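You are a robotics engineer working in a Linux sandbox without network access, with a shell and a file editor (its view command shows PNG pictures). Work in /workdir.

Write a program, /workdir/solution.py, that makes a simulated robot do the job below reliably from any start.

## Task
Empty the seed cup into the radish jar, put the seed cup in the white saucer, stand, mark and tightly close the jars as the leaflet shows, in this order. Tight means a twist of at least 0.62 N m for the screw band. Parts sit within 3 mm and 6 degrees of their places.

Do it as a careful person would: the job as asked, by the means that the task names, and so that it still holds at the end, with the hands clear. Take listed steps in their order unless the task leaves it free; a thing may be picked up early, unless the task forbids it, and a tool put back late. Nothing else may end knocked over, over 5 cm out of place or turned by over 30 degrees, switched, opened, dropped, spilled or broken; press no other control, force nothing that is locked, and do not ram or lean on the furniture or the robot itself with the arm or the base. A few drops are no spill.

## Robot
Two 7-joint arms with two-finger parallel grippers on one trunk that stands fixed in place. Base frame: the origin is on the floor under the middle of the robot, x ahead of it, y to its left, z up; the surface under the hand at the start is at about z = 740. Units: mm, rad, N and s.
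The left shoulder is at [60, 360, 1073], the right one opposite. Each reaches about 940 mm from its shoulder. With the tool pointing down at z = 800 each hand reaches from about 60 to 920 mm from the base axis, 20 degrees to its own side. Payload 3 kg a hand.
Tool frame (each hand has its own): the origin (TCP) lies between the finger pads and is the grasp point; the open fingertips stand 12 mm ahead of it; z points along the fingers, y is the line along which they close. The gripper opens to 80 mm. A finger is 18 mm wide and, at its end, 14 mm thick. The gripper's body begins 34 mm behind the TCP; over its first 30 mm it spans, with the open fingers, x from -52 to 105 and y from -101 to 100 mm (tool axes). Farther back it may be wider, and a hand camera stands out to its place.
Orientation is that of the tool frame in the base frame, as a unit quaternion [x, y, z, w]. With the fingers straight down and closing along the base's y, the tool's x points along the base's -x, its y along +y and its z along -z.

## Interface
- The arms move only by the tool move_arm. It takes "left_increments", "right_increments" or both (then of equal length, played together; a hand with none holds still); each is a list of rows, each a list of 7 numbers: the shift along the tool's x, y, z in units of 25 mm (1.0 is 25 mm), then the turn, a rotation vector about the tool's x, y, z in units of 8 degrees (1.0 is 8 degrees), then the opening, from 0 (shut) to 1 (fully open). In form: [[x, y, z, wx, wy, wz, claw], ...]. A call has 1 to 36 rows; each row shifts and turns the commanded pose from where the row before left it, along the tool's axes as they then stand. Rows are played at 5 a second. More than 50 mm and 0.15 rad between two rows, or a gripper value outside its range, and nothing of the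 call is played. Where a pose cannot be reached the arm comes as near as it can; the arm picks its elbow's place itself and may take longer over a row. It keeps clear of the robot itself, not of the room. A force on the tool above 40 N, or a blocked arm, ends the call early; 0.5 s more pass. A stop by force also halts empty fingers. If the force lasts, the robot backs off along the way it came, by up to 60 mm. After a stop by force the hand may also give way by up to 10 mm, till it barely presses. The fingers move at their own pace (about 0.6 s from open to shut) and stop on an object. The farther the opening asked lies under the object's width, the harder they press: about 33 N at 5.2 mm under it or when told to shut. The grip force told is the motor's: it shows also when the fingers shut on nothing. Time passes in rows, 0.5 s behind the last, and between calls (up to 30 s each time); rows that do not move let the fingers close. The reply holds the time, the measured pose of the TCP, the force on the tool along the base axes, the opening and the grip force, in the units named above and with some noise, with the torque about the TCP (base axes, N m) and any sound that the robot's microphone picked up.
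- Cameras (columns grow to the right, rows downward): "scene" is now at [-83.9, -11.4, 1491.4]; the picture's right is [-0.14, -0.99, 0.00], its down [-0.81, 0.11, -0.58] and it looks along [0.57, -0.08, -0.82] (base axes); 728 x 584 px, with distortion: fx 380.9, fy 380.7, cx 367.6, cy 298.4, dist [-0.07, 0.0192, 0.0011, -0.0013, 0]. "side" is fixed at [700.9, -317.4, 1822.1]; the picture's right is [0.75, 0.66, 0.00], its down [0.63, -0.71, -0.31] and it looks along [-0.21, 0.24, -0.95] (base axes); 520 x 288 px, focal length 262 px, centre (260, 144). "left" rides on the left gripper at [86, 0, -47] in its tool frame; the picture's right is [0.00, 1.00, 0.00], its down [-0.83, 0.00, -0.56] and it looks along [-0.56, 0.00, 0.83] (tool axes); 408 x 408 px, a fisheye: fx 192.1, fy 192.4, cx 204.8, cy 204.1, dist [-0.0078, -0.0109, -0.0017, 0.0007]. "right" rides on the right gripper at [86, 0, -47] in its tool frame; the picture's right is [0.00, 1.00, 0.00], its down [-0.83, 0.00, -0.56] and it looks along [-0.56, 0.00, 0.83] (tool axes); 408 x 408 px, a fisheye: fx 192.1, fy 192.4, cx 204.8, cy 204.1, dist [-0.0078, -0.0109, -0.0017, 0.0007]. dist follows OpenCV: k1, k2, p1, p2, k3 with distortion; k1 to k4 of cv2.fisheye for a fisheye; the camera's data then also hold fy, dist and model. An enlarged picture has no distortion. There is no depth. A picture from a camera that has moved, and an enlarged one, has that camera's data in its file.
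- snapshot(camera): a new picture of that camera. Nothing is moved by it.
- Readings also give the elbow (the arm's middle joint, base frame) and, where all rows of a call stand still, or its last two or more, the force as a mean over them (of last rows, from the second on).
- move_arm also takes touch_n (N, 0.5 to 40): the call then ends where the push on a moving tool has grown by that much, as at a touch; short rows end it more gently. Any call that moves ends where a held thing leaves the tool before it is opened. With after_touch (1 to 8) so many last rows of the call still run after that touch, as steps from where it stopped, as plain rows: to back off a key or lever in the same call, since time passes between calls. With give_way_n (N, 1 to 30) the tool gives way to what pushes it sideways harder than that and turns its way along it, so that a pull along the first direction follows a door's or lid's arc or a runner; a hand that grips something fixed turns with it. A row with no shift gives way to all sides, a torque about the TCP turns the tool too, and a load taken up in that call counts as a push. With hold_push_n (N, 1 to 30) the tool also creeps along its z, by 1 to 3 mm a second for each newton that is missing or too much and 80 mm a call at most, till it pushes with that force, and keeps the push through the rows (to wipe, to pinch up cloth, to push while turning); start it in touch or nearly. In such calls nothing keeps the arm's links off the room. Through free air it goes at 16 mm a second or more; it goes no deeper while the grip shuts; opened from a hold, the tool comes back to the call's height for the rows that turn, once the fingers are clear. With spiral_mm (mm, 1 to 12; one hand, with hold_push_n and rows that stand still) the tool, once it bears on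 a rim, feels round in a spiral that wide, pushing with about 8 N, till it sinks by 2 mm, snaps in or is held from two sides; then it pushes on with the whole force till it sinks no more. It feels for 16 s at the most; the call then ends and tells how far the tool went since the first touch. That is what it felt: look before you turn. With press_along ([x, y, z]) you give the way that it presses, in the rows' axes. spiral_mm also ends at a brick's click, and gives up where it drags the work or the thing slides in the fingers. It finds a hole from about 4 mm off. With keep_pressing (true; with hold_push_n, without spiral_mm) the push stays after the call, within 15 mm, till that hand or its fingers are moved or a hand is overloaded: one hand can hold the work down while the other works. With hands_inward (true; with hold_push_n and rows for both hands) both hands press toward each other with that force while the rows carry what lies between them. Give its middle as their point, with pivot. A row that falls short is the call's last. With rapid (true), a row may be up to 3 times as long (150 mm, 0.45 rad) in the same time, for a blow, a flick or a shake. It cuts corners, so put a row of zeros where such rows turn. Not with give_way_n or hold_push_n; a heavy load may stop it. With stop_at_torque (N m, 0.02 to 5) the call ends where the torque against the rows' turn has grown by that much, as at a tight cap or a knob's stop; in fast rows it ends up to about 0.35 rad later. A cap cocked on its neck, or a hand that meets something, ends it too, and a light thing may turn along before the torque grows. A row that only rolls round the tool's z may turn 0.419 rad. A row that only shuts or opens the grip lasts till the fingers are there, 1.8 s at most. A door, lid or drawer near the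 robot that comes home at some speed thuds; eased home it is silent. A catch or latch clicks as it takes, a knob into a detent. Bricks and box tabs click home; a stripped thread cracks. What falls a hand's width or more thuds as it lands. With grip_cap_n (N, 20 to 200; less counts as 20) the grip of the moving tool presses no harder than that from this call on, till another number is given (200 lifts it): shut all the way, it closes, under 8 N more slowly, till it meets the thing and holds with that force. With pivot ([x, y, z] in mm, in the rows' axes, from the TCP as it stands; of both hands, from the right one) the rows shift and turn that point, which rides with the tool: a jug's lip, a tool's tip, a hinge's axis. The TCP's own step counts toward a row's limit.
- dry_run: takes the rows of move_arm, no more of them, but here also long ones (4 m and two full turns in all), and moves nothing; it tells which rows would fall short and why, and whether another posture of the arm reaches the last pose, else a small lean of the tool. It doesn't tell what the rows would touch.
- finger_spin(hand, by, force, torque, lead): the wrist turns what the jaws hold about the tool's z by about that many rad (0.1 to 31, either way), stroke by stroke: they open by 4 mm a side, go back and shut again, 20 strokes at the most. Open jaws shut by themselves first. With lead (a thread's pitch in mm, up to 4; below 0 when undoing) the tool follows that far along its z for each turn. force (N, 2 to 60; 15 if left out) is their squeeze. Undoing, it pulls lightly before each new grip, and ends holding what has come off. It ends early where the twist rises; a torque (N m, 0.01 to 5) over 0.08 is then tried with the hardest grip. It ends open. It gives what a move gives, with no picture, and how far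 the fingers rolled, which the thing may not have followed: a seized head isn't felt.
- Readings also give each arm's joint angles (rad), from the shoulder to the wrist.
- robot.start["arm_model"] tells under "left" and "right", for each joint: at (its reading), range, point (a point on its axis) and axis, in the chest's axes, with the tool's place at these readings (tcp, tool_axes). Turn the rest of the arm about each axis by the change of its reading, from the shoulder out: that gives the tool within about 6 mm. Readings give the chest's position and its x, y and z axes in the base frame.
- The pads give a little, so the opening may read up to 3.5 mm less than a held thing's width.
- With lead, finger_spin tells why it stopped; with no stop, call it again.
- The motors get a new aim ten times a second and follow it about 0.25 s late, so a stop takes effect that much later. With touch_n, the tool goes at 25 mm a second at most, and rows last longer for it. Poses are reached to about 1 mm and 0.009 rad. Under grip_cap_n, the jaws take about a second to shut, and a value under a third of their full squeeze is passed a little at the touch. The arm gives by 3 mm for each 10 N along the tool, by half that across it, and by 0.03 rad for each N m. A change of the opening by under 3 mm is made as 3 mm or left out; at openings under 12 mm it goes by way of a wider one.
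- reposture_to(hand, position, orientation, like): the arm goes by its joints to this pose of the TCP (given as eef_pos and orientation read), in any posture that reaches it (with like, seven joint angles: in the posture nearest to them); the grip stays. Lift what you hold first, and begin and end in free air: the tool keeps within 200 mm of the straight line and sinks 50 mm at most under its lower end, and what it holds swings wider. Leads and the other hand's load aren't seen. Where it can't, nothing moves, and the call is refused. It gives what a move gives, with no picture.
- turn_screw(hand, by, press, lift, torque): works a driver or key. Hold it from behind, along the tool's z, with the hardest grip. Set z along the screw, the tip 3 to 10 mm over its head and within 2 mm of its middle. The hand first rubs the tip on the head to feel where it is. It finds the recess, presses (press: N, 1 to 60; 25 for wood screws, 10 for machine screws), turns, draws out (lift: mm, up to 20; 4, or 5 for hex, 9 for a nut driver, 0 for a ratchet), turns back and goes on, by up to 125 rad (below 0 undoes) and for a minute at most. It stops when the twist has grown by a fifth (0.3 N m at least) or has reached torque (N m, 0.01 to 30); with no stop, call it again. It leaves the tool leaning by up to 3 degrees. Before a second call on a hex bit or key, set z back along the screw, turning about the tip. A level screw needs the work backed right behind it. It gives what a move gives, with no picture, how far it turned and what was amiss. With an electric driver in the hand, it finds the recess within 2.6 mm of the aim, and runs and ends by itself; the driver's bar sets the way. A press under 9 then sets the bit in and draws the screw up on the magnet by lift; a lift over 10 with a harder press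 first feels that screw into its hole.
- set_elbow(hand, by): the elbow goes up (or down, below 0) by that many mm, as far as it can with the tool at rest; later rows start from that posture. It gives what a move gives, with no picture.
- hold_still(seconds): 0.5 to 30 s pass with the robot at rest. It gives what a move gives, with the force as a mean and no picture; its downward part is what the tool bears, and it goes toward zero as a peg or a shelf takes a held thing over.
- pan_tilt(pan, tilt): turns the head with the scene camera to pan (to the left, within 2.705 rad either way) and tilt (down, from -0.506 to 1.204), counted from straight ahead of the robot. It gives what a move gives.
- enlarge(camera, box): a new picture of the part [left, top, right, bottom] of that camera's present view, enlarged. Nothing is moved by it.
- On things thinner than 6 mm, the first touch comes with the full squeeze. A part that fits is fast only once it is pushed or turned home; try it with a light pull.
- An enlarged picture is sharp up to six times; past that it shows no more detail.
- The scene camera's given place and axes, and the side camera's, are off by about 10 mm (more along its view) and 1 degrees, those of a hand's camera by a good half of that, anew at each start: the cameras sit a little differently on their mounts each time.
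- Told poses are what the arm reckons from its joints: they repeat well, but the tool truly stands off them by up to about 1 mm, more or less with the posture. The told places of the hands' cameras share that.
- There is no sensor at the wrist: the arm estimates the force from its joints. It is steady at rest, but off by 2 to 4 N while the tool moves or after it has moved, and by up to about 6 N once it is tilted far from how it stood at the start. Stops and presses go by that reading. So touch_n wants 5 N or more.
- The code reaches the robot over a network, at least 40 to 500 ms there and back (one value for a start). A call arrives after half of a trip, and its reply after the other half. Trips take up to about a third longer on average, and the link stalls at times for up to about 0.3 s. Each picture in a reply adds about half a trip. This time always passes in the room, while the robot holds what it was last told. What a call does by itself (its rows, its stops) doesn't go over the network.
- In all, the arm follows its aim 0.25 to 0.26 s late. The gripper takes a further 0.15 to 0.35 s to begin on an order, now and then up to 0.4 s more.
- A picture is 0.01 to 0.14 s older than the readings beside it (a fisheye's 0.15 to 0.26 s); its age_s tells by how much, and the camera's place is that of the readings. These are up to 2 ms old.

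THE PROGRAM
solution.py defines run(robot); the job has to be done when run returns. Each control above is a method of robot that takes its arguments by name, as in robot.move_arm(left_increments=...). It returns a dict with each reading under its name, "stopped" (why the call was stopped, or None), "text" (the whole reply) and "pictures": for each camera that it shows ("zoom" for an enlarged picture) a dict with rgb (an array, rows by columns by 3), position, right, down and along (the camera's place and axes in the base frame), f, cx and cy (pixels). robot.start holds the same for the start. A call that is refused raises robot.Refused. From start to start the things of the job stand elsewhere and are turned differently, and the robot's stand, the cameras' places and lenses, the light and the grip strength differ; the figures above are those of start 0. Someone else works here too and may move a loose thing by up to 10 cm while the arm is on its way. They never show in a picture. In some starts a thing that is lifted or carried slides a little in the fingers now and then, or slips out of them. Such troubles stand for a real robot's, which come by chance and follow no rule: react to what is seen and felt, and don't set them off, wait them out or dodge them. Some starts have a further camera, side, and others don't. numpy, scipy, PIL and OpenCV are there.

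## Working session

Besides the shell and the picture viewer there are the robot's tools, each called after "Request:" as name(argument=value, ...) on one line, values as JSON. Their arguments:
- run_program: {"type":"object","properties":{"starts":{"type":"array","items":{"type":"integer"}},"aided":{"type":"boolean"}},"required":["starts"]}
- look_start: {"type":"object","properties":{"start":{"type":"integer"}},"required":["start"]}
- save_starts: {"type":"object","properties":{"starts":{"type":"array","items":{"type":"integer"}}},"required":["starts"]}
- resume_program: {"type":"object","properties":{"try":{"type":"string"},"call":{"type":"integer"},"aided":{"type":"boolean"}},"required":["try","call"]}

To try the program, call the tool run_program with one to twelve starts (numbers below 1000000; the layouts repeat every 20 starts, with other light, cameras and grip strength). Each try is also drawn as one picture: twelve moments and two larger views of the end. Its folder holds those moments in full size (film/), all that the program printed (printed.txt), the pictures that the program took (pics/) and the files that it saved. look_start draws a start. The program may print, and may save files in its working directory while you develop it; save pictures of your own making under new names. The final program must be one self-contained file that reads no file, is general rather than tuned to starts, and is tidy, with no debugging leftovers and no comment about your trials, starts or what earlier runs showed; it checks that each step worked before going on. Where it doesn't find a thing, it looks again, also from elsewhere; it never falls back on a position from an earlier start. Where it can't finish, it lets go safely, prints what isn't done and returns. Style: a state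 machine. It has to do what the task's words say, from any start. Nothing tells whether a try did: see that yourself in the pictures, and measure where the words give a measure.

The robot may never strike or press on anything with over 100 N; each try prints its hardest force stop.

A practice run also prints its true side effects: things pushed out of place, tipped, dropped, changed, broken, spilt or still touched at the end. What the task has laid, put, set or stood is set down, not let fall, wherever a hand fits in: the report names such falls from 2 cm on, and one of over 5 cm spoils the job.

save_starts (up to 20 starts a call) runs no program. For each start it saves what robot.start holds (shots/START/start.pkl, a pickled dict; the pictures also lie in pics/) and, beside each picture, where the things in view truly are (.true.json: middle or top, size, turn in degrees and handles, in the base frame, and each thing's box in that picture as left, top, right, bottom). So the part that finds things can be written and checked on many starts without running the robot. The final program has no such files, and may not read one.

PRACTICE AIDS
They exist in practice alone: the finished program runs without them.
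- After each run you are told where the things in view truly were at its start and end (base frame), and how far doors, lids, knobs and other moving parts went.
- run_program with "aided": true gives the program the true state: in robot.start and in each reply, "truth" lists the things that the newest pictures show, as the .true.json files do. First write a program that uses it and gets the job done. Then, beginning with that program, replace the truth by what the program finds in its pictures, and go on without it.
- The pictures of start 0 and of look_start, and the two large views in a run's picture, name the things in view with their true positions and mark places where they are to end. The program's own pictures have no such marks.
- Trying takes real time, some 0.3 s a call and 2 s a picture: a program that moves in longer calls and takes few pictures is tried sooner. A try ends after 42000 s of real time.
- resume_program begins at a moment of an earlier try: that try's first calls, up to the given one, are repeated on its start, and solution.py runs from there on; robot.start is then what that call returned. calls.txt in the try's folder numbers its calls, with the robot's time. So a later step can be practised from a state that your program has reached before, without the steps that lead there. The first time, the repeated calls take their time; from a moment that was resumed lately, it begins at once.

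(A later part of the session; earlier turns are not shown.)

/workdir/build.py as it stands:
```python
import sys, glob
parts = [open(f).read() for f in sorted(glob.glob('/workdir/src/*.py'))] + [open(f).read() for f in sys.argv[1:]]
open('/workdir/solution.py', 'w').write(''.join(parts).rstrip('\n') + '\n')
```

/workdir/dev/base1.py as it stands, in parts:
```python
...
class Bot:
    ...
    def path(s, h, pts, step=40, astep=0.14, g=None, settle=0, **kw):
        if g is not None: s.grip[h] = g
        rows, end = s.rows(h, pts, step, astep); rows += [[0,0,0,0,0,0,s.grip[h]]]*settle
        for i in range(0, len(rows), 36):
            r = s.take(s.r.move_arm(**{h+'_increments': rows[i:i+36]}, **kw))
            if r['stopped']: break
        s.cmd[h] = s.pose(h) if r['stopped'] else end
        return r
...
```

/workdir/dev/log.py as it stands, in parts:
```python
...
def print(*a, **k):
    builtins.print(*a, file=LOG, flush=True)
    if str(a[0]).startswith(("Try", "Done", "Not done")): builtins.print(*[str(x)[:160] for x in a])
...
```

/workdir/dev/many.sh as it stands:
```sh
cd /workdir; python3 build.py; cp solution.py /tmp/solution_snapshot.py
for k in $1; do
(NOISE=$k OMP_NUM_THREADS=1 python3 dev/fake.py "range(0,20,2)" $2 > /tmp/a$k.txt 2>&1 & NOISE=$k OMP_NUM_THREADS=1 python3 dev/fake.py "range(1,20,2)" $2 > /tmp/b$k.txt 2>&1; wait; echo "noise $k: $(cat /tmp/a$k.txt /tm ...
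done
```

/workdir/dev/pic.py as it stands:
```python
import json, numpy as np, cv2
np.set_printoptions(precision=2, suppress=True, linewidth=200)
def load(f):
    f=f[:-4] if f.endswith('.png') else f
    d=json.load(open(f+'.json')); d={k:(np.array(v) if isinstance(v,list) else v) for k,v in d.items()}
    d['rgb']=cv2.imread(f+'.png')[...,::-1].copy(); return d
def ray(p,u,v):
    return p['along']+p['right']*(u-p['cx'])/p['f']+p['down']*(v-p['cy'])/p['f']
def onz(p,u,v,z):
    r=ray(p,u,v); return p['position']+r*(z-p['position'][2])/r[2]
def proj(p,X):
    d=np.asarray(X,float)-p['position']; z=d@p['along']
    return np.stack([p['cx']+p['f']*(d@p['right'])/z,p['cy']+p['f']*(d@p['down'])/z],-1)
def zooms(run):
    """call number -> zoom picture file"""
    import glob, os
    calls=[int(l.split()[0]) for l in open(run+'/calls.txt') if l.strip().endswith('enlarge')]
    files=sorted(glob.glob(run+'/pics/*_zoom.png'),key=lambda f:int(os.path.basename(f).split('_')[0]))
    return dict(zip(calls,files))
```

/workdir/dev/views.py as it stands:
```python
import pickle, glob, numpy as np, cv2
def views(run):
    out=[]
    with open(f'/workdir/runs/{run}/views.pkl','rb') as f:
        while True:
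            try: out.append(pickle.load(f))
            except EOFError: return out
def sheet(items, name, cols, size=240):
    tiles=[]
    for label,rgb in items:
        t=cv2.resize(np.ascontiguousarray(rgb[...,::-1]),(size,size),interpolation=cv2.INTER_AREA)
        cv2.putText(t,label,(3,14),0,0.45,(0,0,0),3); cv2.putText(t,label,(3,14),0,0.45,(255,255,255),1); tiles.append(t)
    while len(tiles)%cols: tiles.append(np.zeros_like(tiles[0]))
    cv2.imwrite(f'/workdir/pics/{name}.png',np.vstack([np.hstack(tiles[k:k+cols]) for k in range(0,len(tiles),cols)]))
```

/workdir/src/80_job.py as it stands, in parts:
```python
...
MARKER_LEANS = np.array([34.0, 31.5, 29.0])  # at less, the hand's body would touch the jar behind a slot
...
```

Request:
run_program(starts=[330,333,338,342,343,344,345,346,347,348,349,350], aided=false)

```text
start 330: the program ran to its end; ended at 1098 s after 536 calls; force stops 0; side effects: none; picture: runs/072_start330/film.png
truly, at the start (base frame, mm): seed cup middle [655.0, 190.0, 763.0], turned 57.0 degrees; radish jar middle [779.0, 292.0, 798.0], turned -89.0 degrees; cup saucer top [672.0, 319.0, 750.0], turned 105.0 degrees; wooden jar stand middle [709.0, -9.0, 757.0], turned -64.0 degrees; radish marker middle [795.0, -395.0, 770.0], turned -90.0 degrees; sprouting screen middle [595.0, -227.0, 752.0], turned -90.0 degrees; mung jar middle [778.0, 380.0, 798.0], turned -89.0 degrees; mung marker middle [795.0, -235.0, 770.0], turned -90.0 degrees; sprouting screen middle [595.0, -315.0, 752.0], turned -90.0 degrees; lentil jar middle [781.0, 204.0, 798.0], turned -89.0 degrees; lentil marker middle [795.0, -315.0, 770.0], turned -90.0 degrees; sprouting screen middle [606.0, -393.0, 752.0], turned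 8.0 degrees; screw band middle [690.0, -227.0, 756.0], turned 90.0 degrees; screw band middle [722.0, -312.0, 756.0], turned -65.0 degrees; screw band middle [690.0, -403.0, 756.0], turned 90.0 degrees; white saucer middle [672.0, 319.0, 753.0], turned 105.0 degrees
truly, at the end (base frame, mm): seed cup middle [672.0, 319.0, 767.0], turned 54.0 degrees; radish jar middle [741.0, 220.0, 798.0], turned -90.0 degrees; cup saucer top [672.0, 319.0, 750.0], turned 105.0 degrees; wooden jar stand middle [685.0, 0.0, 757.0], turned -90.0 degrees; radish marker middle [795.0, -395.0, 770.0], turned -90.0 degrees; sprouting screen middle [595.0, -227.0, 752.0], turned -90.0 degrees; mung jar middle [699.0, -1.0, 804.0], turned -134.0 degrees; mung marker middle [795.0, -235.0, 770.0], turned -90.0 degrees; sprouting screen middle [595.0, -315.0, 752.0], turned -90.0 degrees; lentil jar middle [870.0, 90.0, 768.0], turned -10.0 degrees; lentil marker middle [795.0, -315.0, 770.0], turned -90.0 degrees; sprouting screen middle [606.0, -393.0, 752.0], turned 8.0 degrees; screw band middle [690.0, -227.0, 756.0], turned 90.0 degrees; screw band middle [722.0, -312.0, 756.0], turned -65.0 degrees; screw band middle [690.0, -403.0, 756.0], turned 90.0 degrees; white saucer middle [672.0, 319.0, 753.0], turned 105.0 degrees
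Trying to stand the lentil jar: the left hand was stopped in row 4 (left hand): the held thing left the tool; the commanded pose is now the measured one
Trying to stand the lentil jar: no jar is seen where it was
Trying to recover: there is no way to make room at the lentil jar
Trying to recover: there is no way to make room at the lentil jar
Trying to recover: there is no way to make room at the lentil jar
Trying to recover: there is no way to make room at the lentil jar
Trying to recover: there is no way to make room at the lentil jar
Trying to recover: there is no way to make room at the lentil jar
Trying to recover: there is no way to make room at the lentil jar
Trying to recover: there is no way to make room at the lentil jar
Not done: stand the radish jar; stand the lentil jar; put a screen on the radish jar; put a screen on the mung jar; put a screen on the lentil jar; put a band on the radish jar; put a band on the mung jar; put a band on the lentil jar; mark the radish jar; mark the mung jar; mark the lentil jar; tighten the radish jar; tighten the mung jar; tighten the lentil jar; put the stand back; put the radish jar back; put the mung jar back; put the lentil jar back; check the radish marker; check the mung marker; check the lentil marker; check the seed cup; take the hands away

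start 333: the program ran to its end; ended at 1544 s after 968 calls; force stops 0; side effects: none; picture: runs/072_start333/film.png
truly, at the start (base frame, mm): seed cup middle [674.0, 258.0, 763.0], turned -2.0 degrees; radish jar middle [718.0, 181.0, 792.0], turned -42.0 degrees; cup saucer top [681.0, 377.0, 750.0], turned -104.0 degrees; wooden jar stand middle [776.0, 0.0, 757.0], turned 153.0 degrees; radish marker middle [853.0, -363.0, 770.0], turned -87.0 degrees; sprouting screen middle [615.0, -184.0, 752.0], turned -7.0 degrees; mung jar middle [801.0, 367.0, 798.0], turned -38.0 degrees; mung marker middle [846.0, -203.0, 770.0], turned -87.0 degrees; sprouting screen middle [623.0, -276.0, 752.0], turned -28.0 degrees; lentil jar middle [815.0, 257.0, 798.0], turned -90.0 degrees; lentil marker middle [850.0, -283.0, 770.0], turned -87.0 degrees; sprouting screen middle [632.0, -389.0, 752.0], turned -120.0 degrees; screw band middle [789.0, -191.0, 756.0], turned -128.0 degrees; screw band middle [798.0, -298.0, 756.0], turned -176.0 degrees; screw band middle [749.0, -376.0, 756.0], turned 93.0 degrees
truly, at the end (base frame, mm): seed cup middle [682.0, 377.0, 767.0], turned -31.0 degrees; radish jar middle [777.0, -75.0, 804.0], turned -103.0 degrees; cup saucer top [681.0, 377.0, 750.0], turned -104.0 degrees; wooden jar stand middle [735.0, 1.0, 757.0], turned 127.0 degrees; radish marker middle [820.0, -43.0, 776.0], turned 127.0 degrees; sprouting screen middle [673.0, 60.0, 857.0], turned 102.0 degrees; mung jar middle [724.0, -7.0, 804.0], turned -158.0 degrees; mung marker middle [768.0, 26.0, 776.0], turned 127.0 degrees; sprouting screen middle [724.0, -7.0, 857.0], turned -147.0 degrees; lentil jar middle [672.0, 61.0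, 804.0], turned 5.0 degrees; lentil marker middle [717.0, 95.0, 776.0], turned 127.0 degrees; sprouting screen middle [777.0, -75.0, 857.0], turned 129.0 degrees; screw band middle [724.0, -7.0, 856.0], turned -33.0 degrees; screw band middle [672.0, 61.0, 856.0], turned -143.0 degrees; screw band middle [777.0, -75.0, 856.0], turned -3.0 degrees; white saucer middle [681.0, 377.0, 753.0], turned -104.0 degrees
The radish jar's band took 0.81 N m.
The mung jar's band took 0.97 N m.
The lentil jar's band took 0.81 N m.
Done.

start 338: the program ran to its end; ended at 1341 s after 858 calls; force stops 0; side effects: none; picture: runs/072_start338/film.png
truly, at the start (base frame, mm): seed cup middle [621.0, 259.0, 763.0], turned -12.0 degrees; radish jar middle [603.0, 129.0, 792.0], turned 96.0 degrees; cup saucer top [687.0, 367.0, 750.0], turned 48.0 degrees; wooden jar stand middle [728.0, 39.0, 757.0], turned -91.0 degrees; radish marker middle [845.0, -345.0, 770.0], turned -90.0 degrees; sprouting screen middle [645.0, -177.0, 752.0], turned -90.0 degrees; mung jar middle [834.0, 378.0, 798.0], turned -55.0 degrees; mung marker middle [845.0, -185.0, 770.0], turned -90.0 degrees; sprouting screen middle [645.0, -265.0, 752.0], turned -90.0 degrees; lentil jar middle [815.0, 257.0, 798.0], turned -90.0 degrees; lentil marker middle [845.0, -265.0, 770.0], turned -90.0 degrees; sprouting screen middle [634.0, -349.0, 752.0], turned -180.0 degrees; screw band middle [764.0, -168.0, 756.0], turned 21.0 degrees; screw band middle [736.0, -246.0, 756.0], turned 89.0 degrees; screw band middle [766.0, -347.0, 756.0], turned -71.0 degrees; band board middle [745.0, -265.0, 754.0], turned -90.0 degrees
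truly, at the end (base frame, mm): seed cup middle [687.0, 368.0, 767.0], turned 124.0 degrees; radish jar middle [666.0, 124.0, 804.0], turned -60.0 degrees; cup saucer top [687.0, 367.0, 750.0], turned 48.0 degrees; wooden jar stand middle [686.0, 40.0, 757.0], turned -66.0 degrees; radish marker middle [613.0, 103.0, 776.0], turned -67.0 degrees; sprouting screen middle [698.0, 47.0, 857.0], turned 68.0 degrees; mung jar middle [698.0, 47.0, 804.0], turned 74.0 degrees; mung marker middle [648.0, 24.0, 776.0], turned -67.0 degrees; sprouting screen middle [732.0, -34.0, 857.0], turned 70.0 degrees; lentil jar middle [732.0, -34.0, 804.0], turned 56.0 degrees; lentil marker middle [682.0, -55.0, 776.0], turned -66.0 degrees; sprouting screen middle [665.0, 124.0, 857.0], turned 5.0 degrees; screw band middle [698.0, 47.0, 856.0], turned -168.0 degrees; screw band middle [666.0, 124.0, 856.0], turned -11.0 degrees; screw band middle [732.0, -34.0, 856.0], turned 79.0 degrees; white saucer middle [687.0, 367.0, 753.0], turned 48.0 degrees
The radish jar's band took 0.82 N m.
The mung jar's band took 1.01 N m.
The lentil jar's band took 0.86 N m.
Done.

start 342: the program ran to its end; ended at 1343 s after 853 calls; force stops 0; side effects: none; picture: runs/072_start342/film.png
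truly, at the start (base frame, mm): seed cup middle [563.0, 225.0, 763.0], turned 104.0 degrees; radish jar middle [730.0, 297.0, 798.0], turned 36.0 degrees; cup saucer top [602.0, 336.0, 750.0], turned -88.0 degrees; wooden jar stand middle [617.0, 8.0, 757.0], turned -89.0 degrees; radish marker middle [791.0, -426.0, 770.0], turned -91.0 degrees; sprouting screen middle [573.0, -245.0, 752.0], turned 70.0 degrees; mung jar middle [765.0, 383.0, 798.0], turned -90.0 degrees; mung marker middle [794.0, -266.0, 770.0], turned -91.0 degrees; sprouting screen middle [593.0, -342.0, 752.0], turned -91.0 degrees; lentil jar middle [765.0, 207.0, 798.0], turned -90.0 degrees; lentil marker middle [793.0, -346.0, 770.0], turned -91.0 degrees; sprouting screen middle [610.0, -422.0, 752.0], turned -161.0 degrees; screw band middle [656.0, -255.0, 756.0], turned 65.0 degrees; screw band middle [688.0, -344.0, 756.0], turned 89.0 degrees; screw band middle [686.0, -432.0, 756.0], turned 89.0 degrees; copper coil middle [985.0, 285.0, 1485.0], turned 90.0 degrees
truly, at the end (base frame, mm): seed cup middle [601.0, 336.0, 767.0], turned 149.0 degrees; radish jar middle [640.0, 97.0, 804.0], turned -160.0 degrees; cup saucer top [602.0, 336.0, 750.0], turned -88.0 degrees; wooden jar stand middle [628.0, 10.0, 757.0], turned -89.0 degrees; radish marker middle [585.0, 96.0, 776.0], turned -89.0 degrees; sprouting screen middle [641.0, -74.0, 857.0], turned 99.0 degrees; mung jar middle [640.0, 10.0, 804.0], turned 11.0 degrees; mung marker middle [585.0, 9.0, 776.0], turned -89.0 degrees; sprouting screen middle [640.0, 10.0, 857.0], turned 23.0 degrees; lentil jar middle [642.0, -75.0, 804.0], turned -24.0 degrees; lentil marker middle [587.0, -77.0, 776.0], turned -89.0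 degrees; sprouting screen middle [640.0, 97.0, 857.0], turned 21.0 degrees; screw band middle [640.0, 10.0, 856.0], turned -169.0 degrees; screw band middle [640.0, 97.0, 856.0], turned -123.0 degrees; screw band middle [642.0, -75.0, 856.0], turned -164.0 degrees; white saucer middle [602.0, 336.0, 753.0], turned -88.0 degrees
Trying to put a screen on the radish jar: no screen is seen where it was
The radish jar's band took 0.96 N m.
The mung jar's band took 0.91 N m.
The lentil jar's band took 0.82 N m.
Done.

start 343: the program ran to its end; ended at 1330 s after 858 calls; force stops 0; side effects: none; picture: runs/072_start343/film.png
truly, at the start (base frame, mm): seed cup middle [545.0, 194.0, 763.0], turned -65.0 degrees; radish jar middle [686.0, 295.0, 798.0], turned -87.0 degrees; cup saucer top [543.0, 342.0, 750.0], turned -87.0 degrees; wooden jar stand middle [572.0, 4.0, 757.0], turned -179.0 degrees; radish marker middle [695.0, -370.0, 770.0], turned -87.0 degrees; sprouting screen middle [486.0, -214.0, 752.0], turned -87.0 degrees; mung jar middle [649.0, 390.0, 798.0], turned 158.0 degrees; mung marker middle [686.0, -211.0, 770.0], turned -87.0 degrees; sprouting screen middle [491.0, -302.0, 752.0], turned -87.0 degrees; lentil jar middle [638.0, 204.0, 798.0], turned 21.0 degrees; lentil marker middle [691.0, -291.0, 770.0], turned -87.0 degrees; sprouting screen middle [496.0, -390.0, 752.0], turned -87.0 degrees; screw band middle [626.0, -218.0, 756.0], turned -165.0 degrees; screw band middle [586.0, -297.0, 756.0], turned 93.0 degrees; screw band middle [650.0, -382.0, 756.0], turned 10.0 degrees; jar board middle [616.0, 291.0, 745.0], turned -87.0 degrees
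truly, at the end (base frame, mm): seed cup middle [543.0, 341.0, 767.0], turned -81.0 degrees; radish jar middle [662.0, -10.0, 804.0], turned 56.0 degrees; cup saucer top [543.0, 342.0, 750.0], turned -87.0 degrees; wooden jar stand middle [574.0, 3.0, 757.0], turned -179.0 degrees; radish marker middle [660.0, 47.0, 776.0], turned -179.0 degrees; sprouting screen middle [575.0, -10.0, 857.0], turned 15.0 degrees; mung jar middle [574.0, -11.0, 804.0], turned -177.0 degrees; mung marker middle [573.0, 45.0, 776.0], turned -179.0 degrees; sprouting screen middle [662.0, -9.0, 857.0], turned 7.0 degrees; lentil jar middle [488.0, -12.0, 804.0], turned 95.0 degrees; lentil marker middle [487.0, 43.0, 776.0], turned -179.0 degrees; sprouting screen middle [489.0, -12.0, 857.0], turned 13.0 degrees; screw band middle [574.0, -11.0, 856.0], turned -170.0 degrees; screw band middle [662.0, -10.0, 856.0], turned -45.0 degrees; screw band middle [488.0, -12.0, 856.0], turned 12.0 degrees; white saucer middle [543.0, 342.0, 753.0], turned -87.0 degrees
The radish jar's band took 1.02 N m.
The mung jar's band took 0.84 N m.
The lentil jar's band took 0.85 N m.
Done.

start 344: the program ran to its end; ended at 1559 s after 999 calls; force stops 0; side effects: none; picture: runs/072_start344/film.png
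truly, at the start (base frame, mm): seed cup middle [639.0, 268.0, 763.0], turned 134.0 degrees; radish jar middle [741.0, 322.0, 798.0], turned 65.0 degrees; cup saucer top [575.0, 400.0, 750.0], turned -90.0 degrees; wooden jar stand middle [620.0, 46.0, 757.0], turned 153.0 degrees; radish marker middle [731.0, -349.0, 770.0], turned -94.0 degrees; sprouting screen middle [544.0, -166.0, 752.0], turned -94.0 degrees; mung jar middle [755.0, 447.0, 798.0], turned -153.0 degrees; mung marker middle [743.0, -189.0, 770.0], turned -94.0 degrees; sprouting screen middle [538.0, -254.0, 752.0], turned -94.0 degrees; lentil jar middle [552.0, 286.0, 798.0], turned 27.0 degrees; lentil marker middle [737.0, -269.0, 770.0], turned -94.0 degrees; sprouting screen middle [513.0, -337.0, 752.0], turned 176.0 degrees; screw band middle [683.0, -162.0, 756.0], turned -154.0 degrees; screw band middle [644.0, -251.0, 756.0], turned -3.0 degrees; screw band middle [626.0, -349.0, 756.0], turned 86.0 degrees; band board middle [637.0, -261.0, 754.0], turned -94.0 degrees
truly, at the end (base frame, mm): seed cup middle [576.0, 398.0, 767.0], turned -108.0 degrees; radish jar middle [704.0, -7.0, 804.0], turned -145.0 degrees; cup saucer top [575.0, 400.0, 750.0], turned -90.0 degrees; wooden jar stand middle [633.0, 45.0, 757.0], turned 154.0 degrees; radish marker middle [729.0, 44.0, 776.0], turned 154.0 degrees; sprouting screen middle [549.0, 70.0, 857.0], turned 88.0 degrees; mung jar middle [626.0, 31.0, 804.0], turned -73.0 degrees; mung marker middle [652.0, 83.0, 776.0], turned 154.0 degrees; sprouting screen middle [703.0, -8.0, 857.0], turned 54.0 degrees; lentil jar middle [550.0, 70.0, 804.0], turned 159.0 degrees; lentil marker middle [575.0, 120.0, 776.0], turned 154.0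 degrees; sprouting screen middle [626.0, 31.0, 857.0], turned -118.0 degrees; screw band middle [626.0, 31.0, 856.0], turned -123.0 degrees; screw band middle [704.0, -7.0, 856.0], turned -98.0 degrees; screw band middle [550.0, 70.0, 856.0], turned -38.0 degrees; white saucer middle [575.0, 400.0, 753.0], turned -90.0 degrees
Trying to put a band on the lentil jar: the right hand was stopped in row 3 (right hand): the held thing left the tool; the commanded pose is now the measured one
The radish jar's band took 0.83 N m.
The mung jar's band took 0.95 N m.
The lentil jar's band took 0.90 N m.
Done.

start 345: the program ran to its end; ended at 1509 s after 960 calls; force stops 0; side effects: none; picture: runs/072_start345/film.png
truly, at the start (base frame, mm): seed cup middle [574.0, 101.0, 757.0], turned 46.0 degrees; radish jar middle [632.0, 296.0, 798.0], turned -164.0 degrees; cup saucer top [520.0, 307.0, 750.0], turned -90.0 degrees; wooden jar stand middle [556.0, -97.0, 757.0], turned -180.0 degrees; radish marker middle [669.0, -452.0, 770.0], turned -102.0 degrees; sprouting screen middle [494.0, -247.0, 752.0], turned -161.0 degrees; mung jar middle [717.0, 396.0, 798.0], turned 120.0 degrees; mung marker middle [702.0, -295.0, 770.0], turned -102.0 degrees; sprouting screen middle [490.0, -332.0, 752.0], turned -102.0 degrees; lentil jar middle [647.0, 211.0, 798.0], turned -11.0 degrees; lentil marker middle [686.0, -374.0, 770.0], turned -102.0 degrees; sprouting screen middle [472.0, -418.0, 752.0], turned -102.0 degrees; screw band middle [615.0, -258.0, 756.0], turned 95.0 degrees; screw band middle [615.0, -347.0, 756.0], turned -171.0 degrees; screw band middle [565.0, -438.0, 756.0], turned 78.0 degrees; band board middle [588.0, -353.0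, 754.0], turned -102.0 degrees
truly, at the end (base frame, mm): seed cup middle [518.0, 306.0, 767.0], turned -15.0 degrees; radish jar middle [652.0, -110.0, 804.0], turned -111.0 degrees; cup saucer top [520.0, 307.0, 750.0], turned -90.0 degrees; wooden jar stand middle [566.0, -96.0, 757.0], turned 180.0 degrees; radish marker middle [652.0, -53.0, 776.0], turned 0.0 degrees; sprouting screen middle [480.0, -111.0, 857.0], turned -91.0 degrees; mung jar middle [567.0, -111.0, 804.0], turned 161.0 degrees; mung marker middle [567.0, -54.0, 776.0], turned 180.0 degrees; sprouting screen middle [651.0, -110.0, 857.0], turned -37.0 degrees; lentil jar middle [479.0, -111.0, 804.0], turned 45.0 degrees; lentil marker middle [480.0, -54.0, 776.0], turned -180.0 degrees; sprouting screen middle [567.0, -111.0, 857.0], turned -31.0 degrees; screw band middle [652.0, -110.0, 856.0], turned -168.0 degrees; screw band middle [479.0, -111.0, 856.0], turned 5.0 degrees; screw band middle [567.0, -111.0, 856.0], turned 155.0 degrees; white saucer middle [520.0, 307.0, 753.0], turned -90.0 degrees
The radish jar's band took 1.02 N m.
The mung jar's band took 0.89 N m.
The lentil jar's band took 0.85 N m.
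Done.

start 346: the program ran to its end; ended at 1383 s after 896 calls; force stops 0; side effects: none; picture: runs/072_start346/film.png
truly, at the start (base frame, mm): seed cup middle [529.0, 53.0, 757.0], turned 48.0 degrees; radish jar middle [579.0, 263.0, 798.0], turned -119.0 degrees; cup saucer top [584.0, 360.0, 750.0], turned -99.0 degrees; wooden jar stand middle [683.0, -16.0, 757.0], turned -93.0 degrees; radish marker middle [745.0, -395.0, 770.0], turned -90.0 degrees; sprouting screen middle [545.0, -227.0, 752.0], turned -90.0 degrees; mung jar middle [721.0, 320.0, 798.0], turned -152.0 degrees; mung marker middle [745.0, -235.0, 770.0], turned -90.0 degrees; sprouting screen middle [545.0, -315.0, 752.0], turned -90.0 degrees; lentil jar middle [681.0, 208.0, 798.0], turned 41.0 degrees; lentil marker middle [745.0, -315.0, 770.0], turned -90.0 degrees; sprouting screen middle [545.0, -403.0, 752.0], turned -90.0 degrees; screw band middle [625.0, -226.0, 756.0], turned -40.0 degrees; screw band middle [691.0, -325.0, 756.0], turned -82.0 degrees; screw band middle [688.0, -413.0, 756.0], turned 134.0 degrees; jar board middle [644.0, 295.0, 745.0], turned -99.0 degrees
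truly, at the end (base frame, mm): seed cup middle [584.0, 360.0, 767.0], turned -102.0 degrees; radish jar middle [701.0, 81.0, 804.0], turned 23.0 degrees; cup saucer top [584.0, 360.0, 750.0], turned -99.0 degrees; wooden jar stand middle [683.0, -5.0, 757.0], turned -93.0 degrees; radish marker middle [645.0, 84.0, 776.0], turned -93.0 degrees; sprouting screen middle [692.0, -91.0, 857.0], turned 32.0 degrees; mung jar middle [697.0, -5.0, 804.0], turned 2.0 degrees; mung marker middle [641.0, -2.0, 776.0], turned -93.0 degrees; sprouting screen middle [700.0, 81.0, 857.0], turned 37.0 degrees; lentil jar middle [691.0, -92.0, 804.0], turned 160.0 degrees; lentil marker middle [636.0, -88.0, 776.0], turned -92.0 degrees; sprouting screen middle [696.0, -6.0, 857.0], turned 79.0 degrees; screw band middle [701.0, 81.0, 856.0], turned 131.0 degrees; screw band middle [697.0, -5.0, 856.0], turned 20.0 degrees; screw band middle [691.0, -92.0, 856.0], turned -47.0 degrees; white saucer middle [584.0, 360.0, 753.0], turned -99.0 degrees
The radish jar's band took 0.97 N m.
The mung jar's band took 0.95 N m.
The lentil jar's band took 0.94 N m.
Done.

start 347: the program ran to its end; ended at 1547 s after 931 calls; force stops 0; side effects: none; picture: runs/072_start347/film.png
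truly, at the start (base frame, mm): seed cup middle [585.0, 193.0, 763.0], turned 42.0 degrees; radish jar middle [634.0, 290.0, 798.0], turned 161.0 degrees; cup saucer top [525.0, 350.0, 750.0], turned -90.0 degrees; wooden jar stand middle [601.0, -6.0, 757.0], turned 50.0 degrees; radish marker middle [691.0, -420.0, 770.0], turned -88.0 degrees; sprouting screen middle [467.0, -274.0, 752.0], turned -153.0 degrees; mung jar middle [665.0, 383.0, 798.0], turned -90.0 degrees; mung marker middle [685.0, -261.0, 770.0], turned -88.0 degrees; sprouting screen middle [488.0, -348.0, 752.0], turned -88.0 degrees; lentil jar middle [684.0, 200.0, 798.0], turned 100.0 degrees; lentil marker middle [688.0, -340.0, 770.0], turned -88.0 degrees; sprouting screen middle [476.0, -422.0, 752.0], turned 148.0 degrees; screw band middle [625.0, -264.0, 756.0], turned -147.0 degrees; screw band middle [583.0, -345.0, 756.0], turned 92.0 degrees; screw band middle [603.0, -434.0, 756.0], turned -174.0 degrees; jar board middle [595.0, 295.0, 745.0], turned -90.0 degrees
truly, at the end (base frame, mm): seed cup middle [525.0, 351.0, 767.0], turned 56.0 degrees; radish jar middle [534.0, -64.0, 804.0], turned 3.0 degrees; cup saucer top [525.0, 350.0, 750.0], turned -90.0 degrees; wooden jar stand middle [599.0, -7.0, 757.0], turned 50.0 degrees; radish marker middle [576.0, -100.0, 776.0], turned -130.0 degrees; sprouting screen middle [534.0, -63.0, 857.0], turned 49.0 degrees; mung jar middle [588.0, 1.0, 804.0], turned 31.0 degrees; mung marker middle [631.0, -34.0, 776.0], turned -130.0 degrees; sprouting screen middle [588.0, 1.0, 857.0], turned -12.0 degrees; lentil jar middle [643.0, 68.0, 804.0], turned 68.0 degrees; lentil marker middle [686.0, 32.0, 776.0], turned -130.0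 degrees; sprouting screen middle [643.0, 67.0, 857.0], turned -156.0 degrees; screw band middle [588.0, 1.0, 856.0], turned -148.0 degrees; screw band middle [534.0, -64.0, 856.0], turned 15.0 degrees; screw band middle [643.0, 68.0, 856.0], turned -108.0 degrees; white saucer middle [525.0, 350.0, 753.0], turned -90.0 degrees
The radish jar's band took 0.89 N m.
The mung jar's band took 0.82 N m.
The lentil jar's band took 0.94 N m.
Done.

start 348: the program ran to its end; ended at 1763 s after 1095 calls; force stops 0; side effects: none; picture: runs/072_start348/film.png
truly, at the start (base frame, mm): seed cup middle [590.0, 159.0, 757.0], turned -172.0 degrees; radish jar middle [820.0, 350.0, 798.0], turned -89.0 degrees; cup saucer top [665.0, 380.0, 750.0], turned -179.0 degrees; wooden jar stand middle [794.0, 59.0, 757.0], turned 6.0 degrees; radish marker middle [833.0, -378.0, 770.0], turned -96.0 degrees; sprouting screen middle [631.0, -204.0, 752.0], turned -129.0 degrees; mung jar middle [775.0, 450.0, 798.0], turned 56.0 degrees; mung marker middle [849.0, -218.0, 770.0], turned -96.0 degrees; sprouting screen middle [642.0, -279.0, 752.0], turned -96.0 degrees; lentil jar middle [600.0, 65.0, 792.0], turned 80.0 degrees; lentil marker middle [841.0, -298.0, 770.0], turned -96.0 degrees; sprouting screen middle [634.0, -366.0, 752.0], turned -96.0 degrees; screw band middle [767.0, -199.0, 756.0], turned 156.0 degrees; screw band middle [737.0, -288.0, 756.0], turned 84.0 degrees; screw band middle [728.0, -375.0, 756.0], turned 84.0 degrees
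truly, at the end (base frame, mm): seed cup middle [664.0, 379.0, 767.0], turned -157.0 degrees; radish jar middle [673.0, 25.0, 804.0], turned -58.0 degrees; cup saucer top [665.0, 380.0, 750.0], turned -179.0 degrees; wooden jar stand middle [753.0, 57.0, 757.0], turned 31.0 degrees; radish marker middle [701.0, -23.0, 776.0], turned 31.0 degrees; sprouting screen middle [820.0, 112.0, 857.0], turned 147.0 degrees; mung jar middle [746.0, 68.0, 804.0], turned 102.0 degrees; mung marker middle [775.0, 21.0, 776.0], turned 31.0 degrees; sprouting screen middle [746.0, 68.0, 857.0], turned -84.0 degrees; lentil jar middle [819.0, 112.0, 804.0], turned -3.0 degrees; lentil marker middle [849.0, 65.0, 776.0], turned 31.0 degrees; sprouting screen middle [673.0, 25.0, 857.0], turned -93.0 degrees; screw band middle [746.0, 68.0, 856.0], turned -178.0 degrees; screw band middle [673.0, 25.0, 856.0], turned 118.0 degrees; screw band middle [819.0, 112.0, 856.0], turned 65.0 degrees; white saucer middle [665.0, 380.0, 753.0], turned -179.0 degrees
The radish jar's band took 0.92 N m.
The mung jar's band took 0.94 N m.
The lentil jar's band took 0.84 N m.
Trying to put the mung jar back: the mung closed jar does not sit right
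Done.

start 349: the program ran to its end; ended at 1620 s after 910 calls; force stops 0; side effects: none; picture: runs/072_start349/film.png
truly, at the start (base frame, mm): seed cup middle [539.0, 325.0, 763.0], turned 166.0 degrees; radish jar middle [497.0, 77.0, 792.0], turned -26.0 degrees; cup saucer top [561.0, 436.0, 750.0], turned -85.0 degrees; wooden jar stand middle [676.0, 48.0, 757.0], turned 95.0 degrees; radish marker middle [695.0, -345.0, 770.0], turned -90.0 degrees; sprouting screen middle [495.0, -177.0, 752.0], turned -90.0 degrees; mung jar middle [717.0, 435.0, 799.0], turned 67.0 degrees; mung marker middle [695.0, -185.0, 770.0], turned -90.0 degrees; sprouting screen middle [495.0, -265.0, 752.0], turned -90.0 degrees; lentil jar middle [654.0, 326.0, 798.0], turned 75.0 degrees; lentil marker middle [695.0, -265.0, 770.0], turned -90.0 degrees; sprouting screen middle [524.0, -343.0, 752.0], turned -94.0 degrees; screw band middle [590.0, -177.0, 756.0], turned 90.0 degrees; screw band middle [650.0, -263.0, 756.0], turned 175.0 degrees; screw band middle [645.0, -366.0, 756.0], turned 15.0 degrees; band board middle [595.0, -265.0, 754.0], turned -90.0 degrees
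truly, at the end (base frame, mm): seed cup middle [560.0, 435.0, 767.0], turned 136.0 degrees; radish jar middle [670.0, -50.0, 804.0], turned 27.0 degrees; cup saucer top [561.0, 436.0, 750.0], turned -85.0 degrees; wooden jar stand middle [674.0, 37.0, 757.0], turned 96.0 degrees; radish marker middle [724.0, -45.0, 776.0], turned -84.0 degrees; sprouting screen middle [652.0, 122.0, 857.0], turned 43.0 degrees; mung jar middle [660.0, 37.0, 804.0], turned 101.0 degrees; mung marker middle [717.0, 41.0, 776.0], turned 96.0 degrees; sprouting screen middle [669.0, -51.0, 857.0], turned -36.0 degrees; lentil jar middle [652.0, 123.0, 804.0], turned 28.0 degrees; lentil marker middle [708.0, 126.0, 776.0], turned 96.0 degrees; sprouting screen middle [661.0, 37.0, 857.0], turned -1.0 degrees; screw band middle [670.0, -50.0, 856.0], turned 164.0 degrees; screw band middle [660.0, 37.0, 856.0], turned -168.0 degrees; screw band middle [652.0, 123.0, 856.0], turned 49.0 degrees; white saucer middle [561.0, 436.0, 753.0], turned -85.0 degrees
The radish jar's band took 0.94 N m.
The mung jar's band took 0.92 N m.
The lentil jar's band took 0.84 N m.
Done.

start 350: the program ran to its end; ended at 1564 s after 866 calls; force stops 0; side effects: none; picture: runs/072_start350/film.png
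truly, at the start (base frame, mm): seed cup middle [655.0, 190.0, 763.0], turned 57.0 degrees; radish jar middle [779.0, 292.0, 798.0], turned -89.0 degrees; cup saucer top [672.0, 319.0, 750.0], turned 105.0 degrees; wooden jar stand middle [709.0, -9.0, 757.0], turned -64.0 degrees; radish marker middle [795.0, -395.0, 770.0], turned -90.0 degrees; sprouting screen middle [595.0, -227.0, 752.0], turned -90.0 degrees; mung jar middle [778.0, 380.0, 798.0], turned -89.0 degrees; mung marker middle [795.0, -235.0, 770.0], turned -90.0 degrees; sprouting screen middle [595.0, -315.0, 752.0], turned -90.0 degrees; lentil jar middle [781.0, 204.0, 798.0], turned -89.0 degrees; lentil marker middle [795.0, -315.0, 770.0], turned -90.0 degrees; sprouting screen middle [606.0, -393.0, 752.0], turned 8.0 degrees; screw band middle [690.0, -227.0, 756.0], turned 90.0 degrees; screw band middle [722.0, -312.0, 756.0], turned -65.0 degrees; screw band middle [690.0, -403.0, 756.0], turned 90.0 degrees; jar board middle [709.0, 290.0, 745.0], turned -89.0 degrees
truly, at the end (base frame, mm): seed cup middle [672.0, 319.0, 767.0], turned 57.0 degrees; radish jar middle [699.0, 87.0, 804.0], turned 88.0 degrees; cup saucer top [672.0, 319.0, 750.0], turned 105.0 degrees; wooden jar stand middle [686.0, 1.0, 757.0], turned -90.0 degrees; radish marker middle [645.0, 87.0, 776.0], turned -90.0 degrees; sprouting screen middle [701.0, 1.0, 857.0], turned 97.0 degrees; mung jar middle [701.0, 1.0, 804.0], turned 54.0 degrees; mung marker middle [644.0, 2.0, 776.0], turned -90.0 degrees; sprouting screen middle [700.0, 87.0, 857.0], turned 75.0 degrees; lentil jar middle [700.0, -84.0, 804.0], turned 24.0 degrees; lentil marker middle [644.0, -84.0, 776.0], turned -90.0 degrees;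 sprouting screen middle [700.0, -84.0, 857.0], turned 179.0 degrees; screw band middle [699.0, 87.0, 856.0], turned -78.0 degrees; screw band middle [700.0, -84.0, 856.0], turned 169.0 degrees; screw band middle [701.0, 1.0, 856.0], turned -75.0 degrees; white saucer middle [672.0, 319.0, 753.0], turned 105.0 degrees
Trying to put a screen on the radish jar: no screen is seen where it was
The radish jar's band took 0.95 N m.
The mung jar's band took 0.82 N m.
The lentil jar's band took 0.85 N m.
Done.
```

View /workdir/runs/072_start330/film.png

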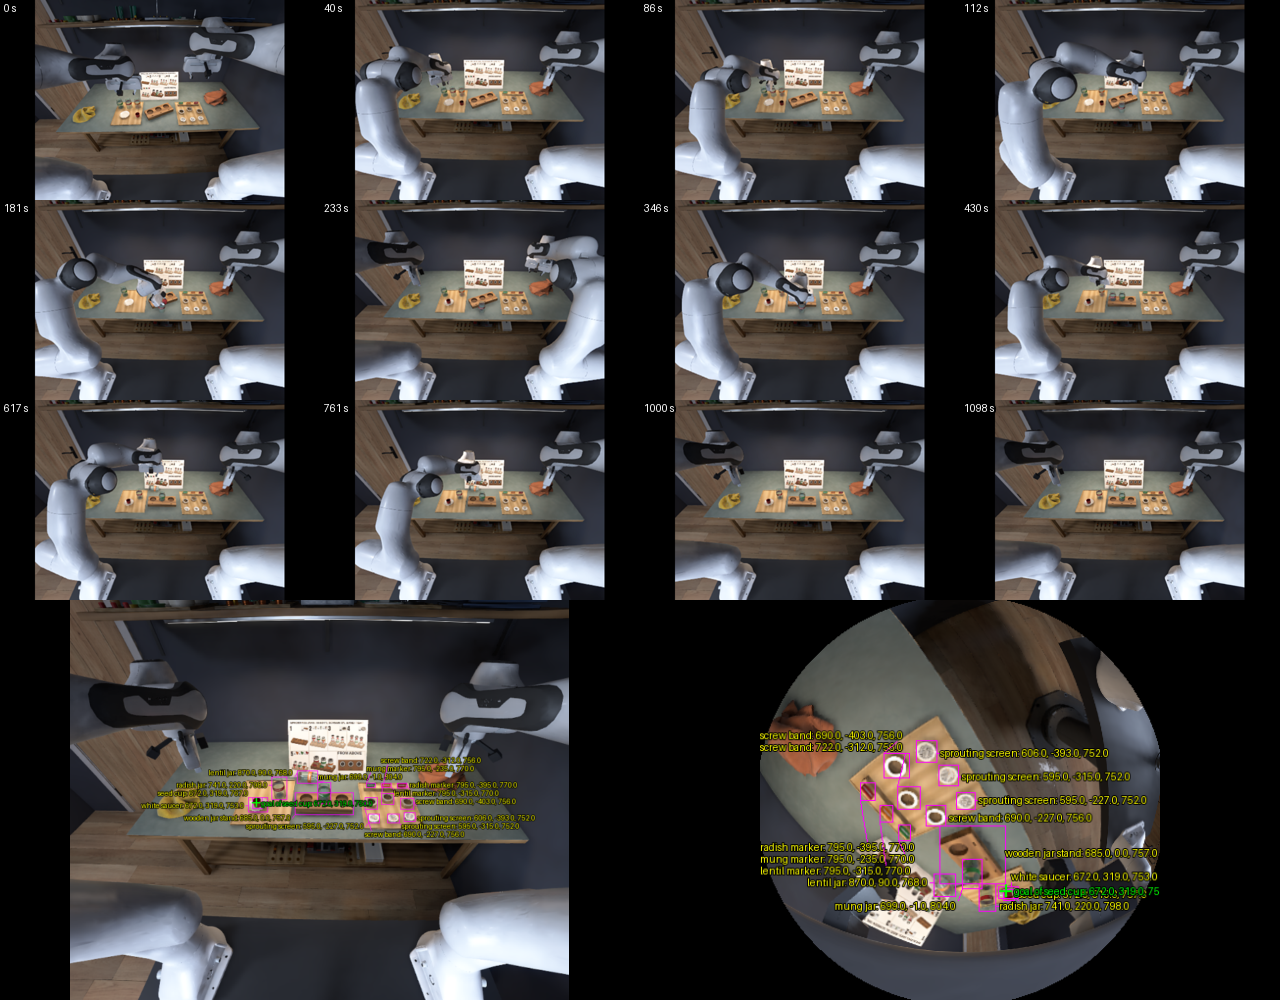

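```bash
cd /workdir
python3 - <<'EOF'
import sys; sys.path.insert(0,'dev')
from pic import *
from views import sheet
r='runs/072_start330'
z=zooms(r)
calls={int(l.split()[0]):l.split()[1] for l in open(r+'/calls.txt')}
items=[]
for n,f in z.items():
    if float(calls[n])>400:
        p=load(f); items.append((f"{n} {calls[n]}s {p['position'].round().astype(int).tolist()}",p['rgb']))
print(len(items))
sheet(items[:28],'a',7,220)
EOF
```

```text
142
```

View /workdir/pics/a.png

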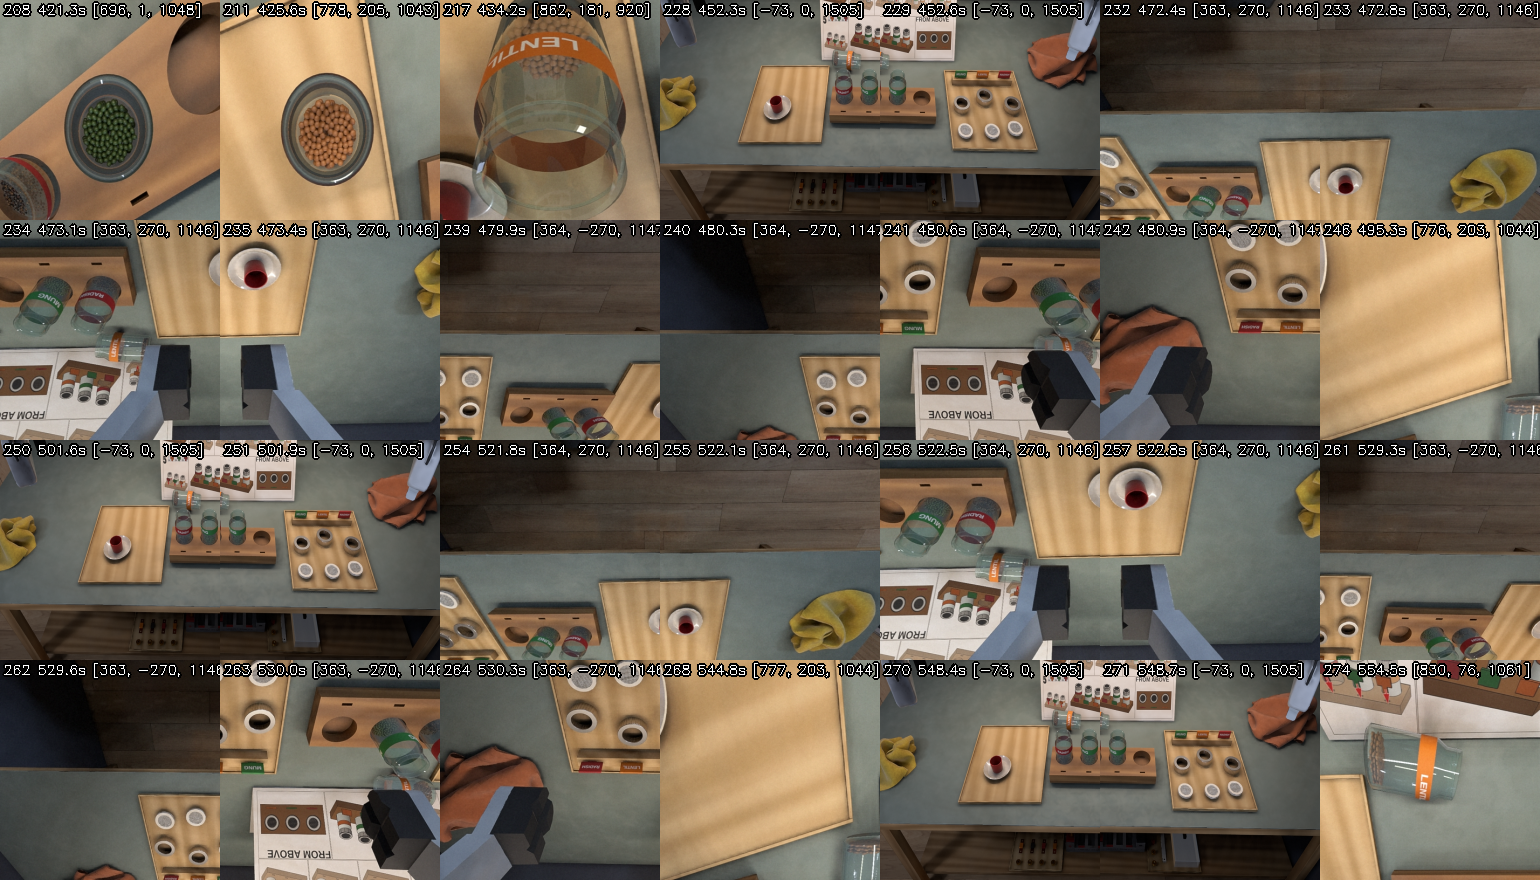

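```bash
cd /workdir && for d in runs/04[5-9]_* runs/05[0-9]_* runs/06[0-9]_* runs/07*; do f=$d/printed.txt; [ -f $f ] || continue; if grep -q "left the tool\|apart, not on" $f; then echo "$(basename $d) | $(grep -m3 'left the tool\|apart, not on' $f | sed 's/the commanded.*//; s/Trying to //; s/the [a-z]* hand was stopped in//; s/([a-z]* hand): the held thing left the tool;/LEFT/' | tr '\n' ' ' | cut -c1-170) | $(grep -c Trying $f) | $(grep -o '^Done\|^Not done' $f)"; fi; done; ls -d runs/04[5-9]_* runs/05[0-9]_* runs/06[0-9]_* runs/07* | wc -l
```

```text
048_start100 | mark the radish jar: the right fingers are 0 mm apart, not on the radish marker  | 14 | Not done
048_start101 | mark the radish jar: the right fingers are 0 mm apart, not on the radish marker recover: the right fingers are 0 mm apart, not on the radish lying marker recover: the rig | 13 | Not done
048_start103 | mark the radish jar: the right fingers are 0 mm apart, not on the radish marker mark the radish jar: the right fingers are 1 mm apart, not on the radish marker mark the r | 13 | Not done
049_start111 | bring the stand within reach: the left fingers are 0 mm apart, not on the stand  | 1 | Done
052_start121 | put a band on the lentil jar:  row 19 LEFT   | 9 | Not done
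052_start122 | stand the radish jar:  row 3 LEFT  stand the lentil jar:  row 6 LEFT   | 11 | Not done
052_start128 | put a band on the lentil jar:  row 7 LEFT  tighten the mung jar:  row 4 LEFT   | 4 | Done
057_start121 | recover:  row 23 LEFT   | 10 | Not done
061_start121 | recover:  row 17 LEFT   | 9 | Not done
066_start303 | put a screen on the radish jar:  row 12 LEFT  put a band on the radish jar:  row 6 LEFT  put the radish jar back:  row 3 LEFT   | 3 | Done
066_start316 | bring the stand within reach: the left fingers are 0 mm apart, not on the stand  | 1 | Done
068_start302 | stand the radish jar:  row 9 LEFT   | 10 | Not done
068_start310 | empty the seed cup into the radish jar:  row 3 LEFT  put a band on the lentil jar:  row 13 LEFT  tighten the radish jar:  row 4 LEFT   | 3 | Done
070_start317 | stand the lentil jar:  row 6 LEFT  put a band on the lentil jar:  row 7 LEFT   | 3 | Done
070_start326 | stand the radish jar:  row 4 LEFT  tighten the lentil jar:  row 6 LEFT  stand the lentil jar: the right fingers are 0 mm apart, not on the lentil closed jar  | 4 | Done
070_start329 | put the mung jar back:  row 1 LEFT   | 1 | Done
071_start330 | put a screen on the radish jar:  row 7 LEFT   | 8 | Not done
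072_start330 | stand the lentil jar:  row 4 LEFT   | 10 | Not done
072_start344 | put a band on the lentil jar:  row 3 LEFT   | 1 | Done
97
```

```bash
cd /workdir; python3 - <<'EOF'
import cv2, glob, numpy as np
out=[]
for r in ('071_start335','072_start345','072_start349'):
    f=sorted(glob.glob(f'runs/{r}/pics/*_zoom.png'),key=lambda f:int(f.split('/')[-1].split('_')[0]))
    print(r,len(f),sorted(glob.glob(f'runs/{r}/film/*'))[-3:])
EOF
```

```text
071_start335 108 ['runs/071_start335/film/09_1040s.png', 'runs/071_start335/film/10_1216s.png', 'runs/071_start335/film/11_1353s.png']
072_start345 122 ['runs/072_start345/film/09_1137s.png', 'runs/072_start345/film/10_1330s.png', 'runs/072_start345/film/11_1509s.png']
072_start349 125 ['runs/072_start349/film/09_1178s.png', 'runs/072_start349/film/10_1455s.png', 'runs/072_start349/film/11_1620s.png']
```

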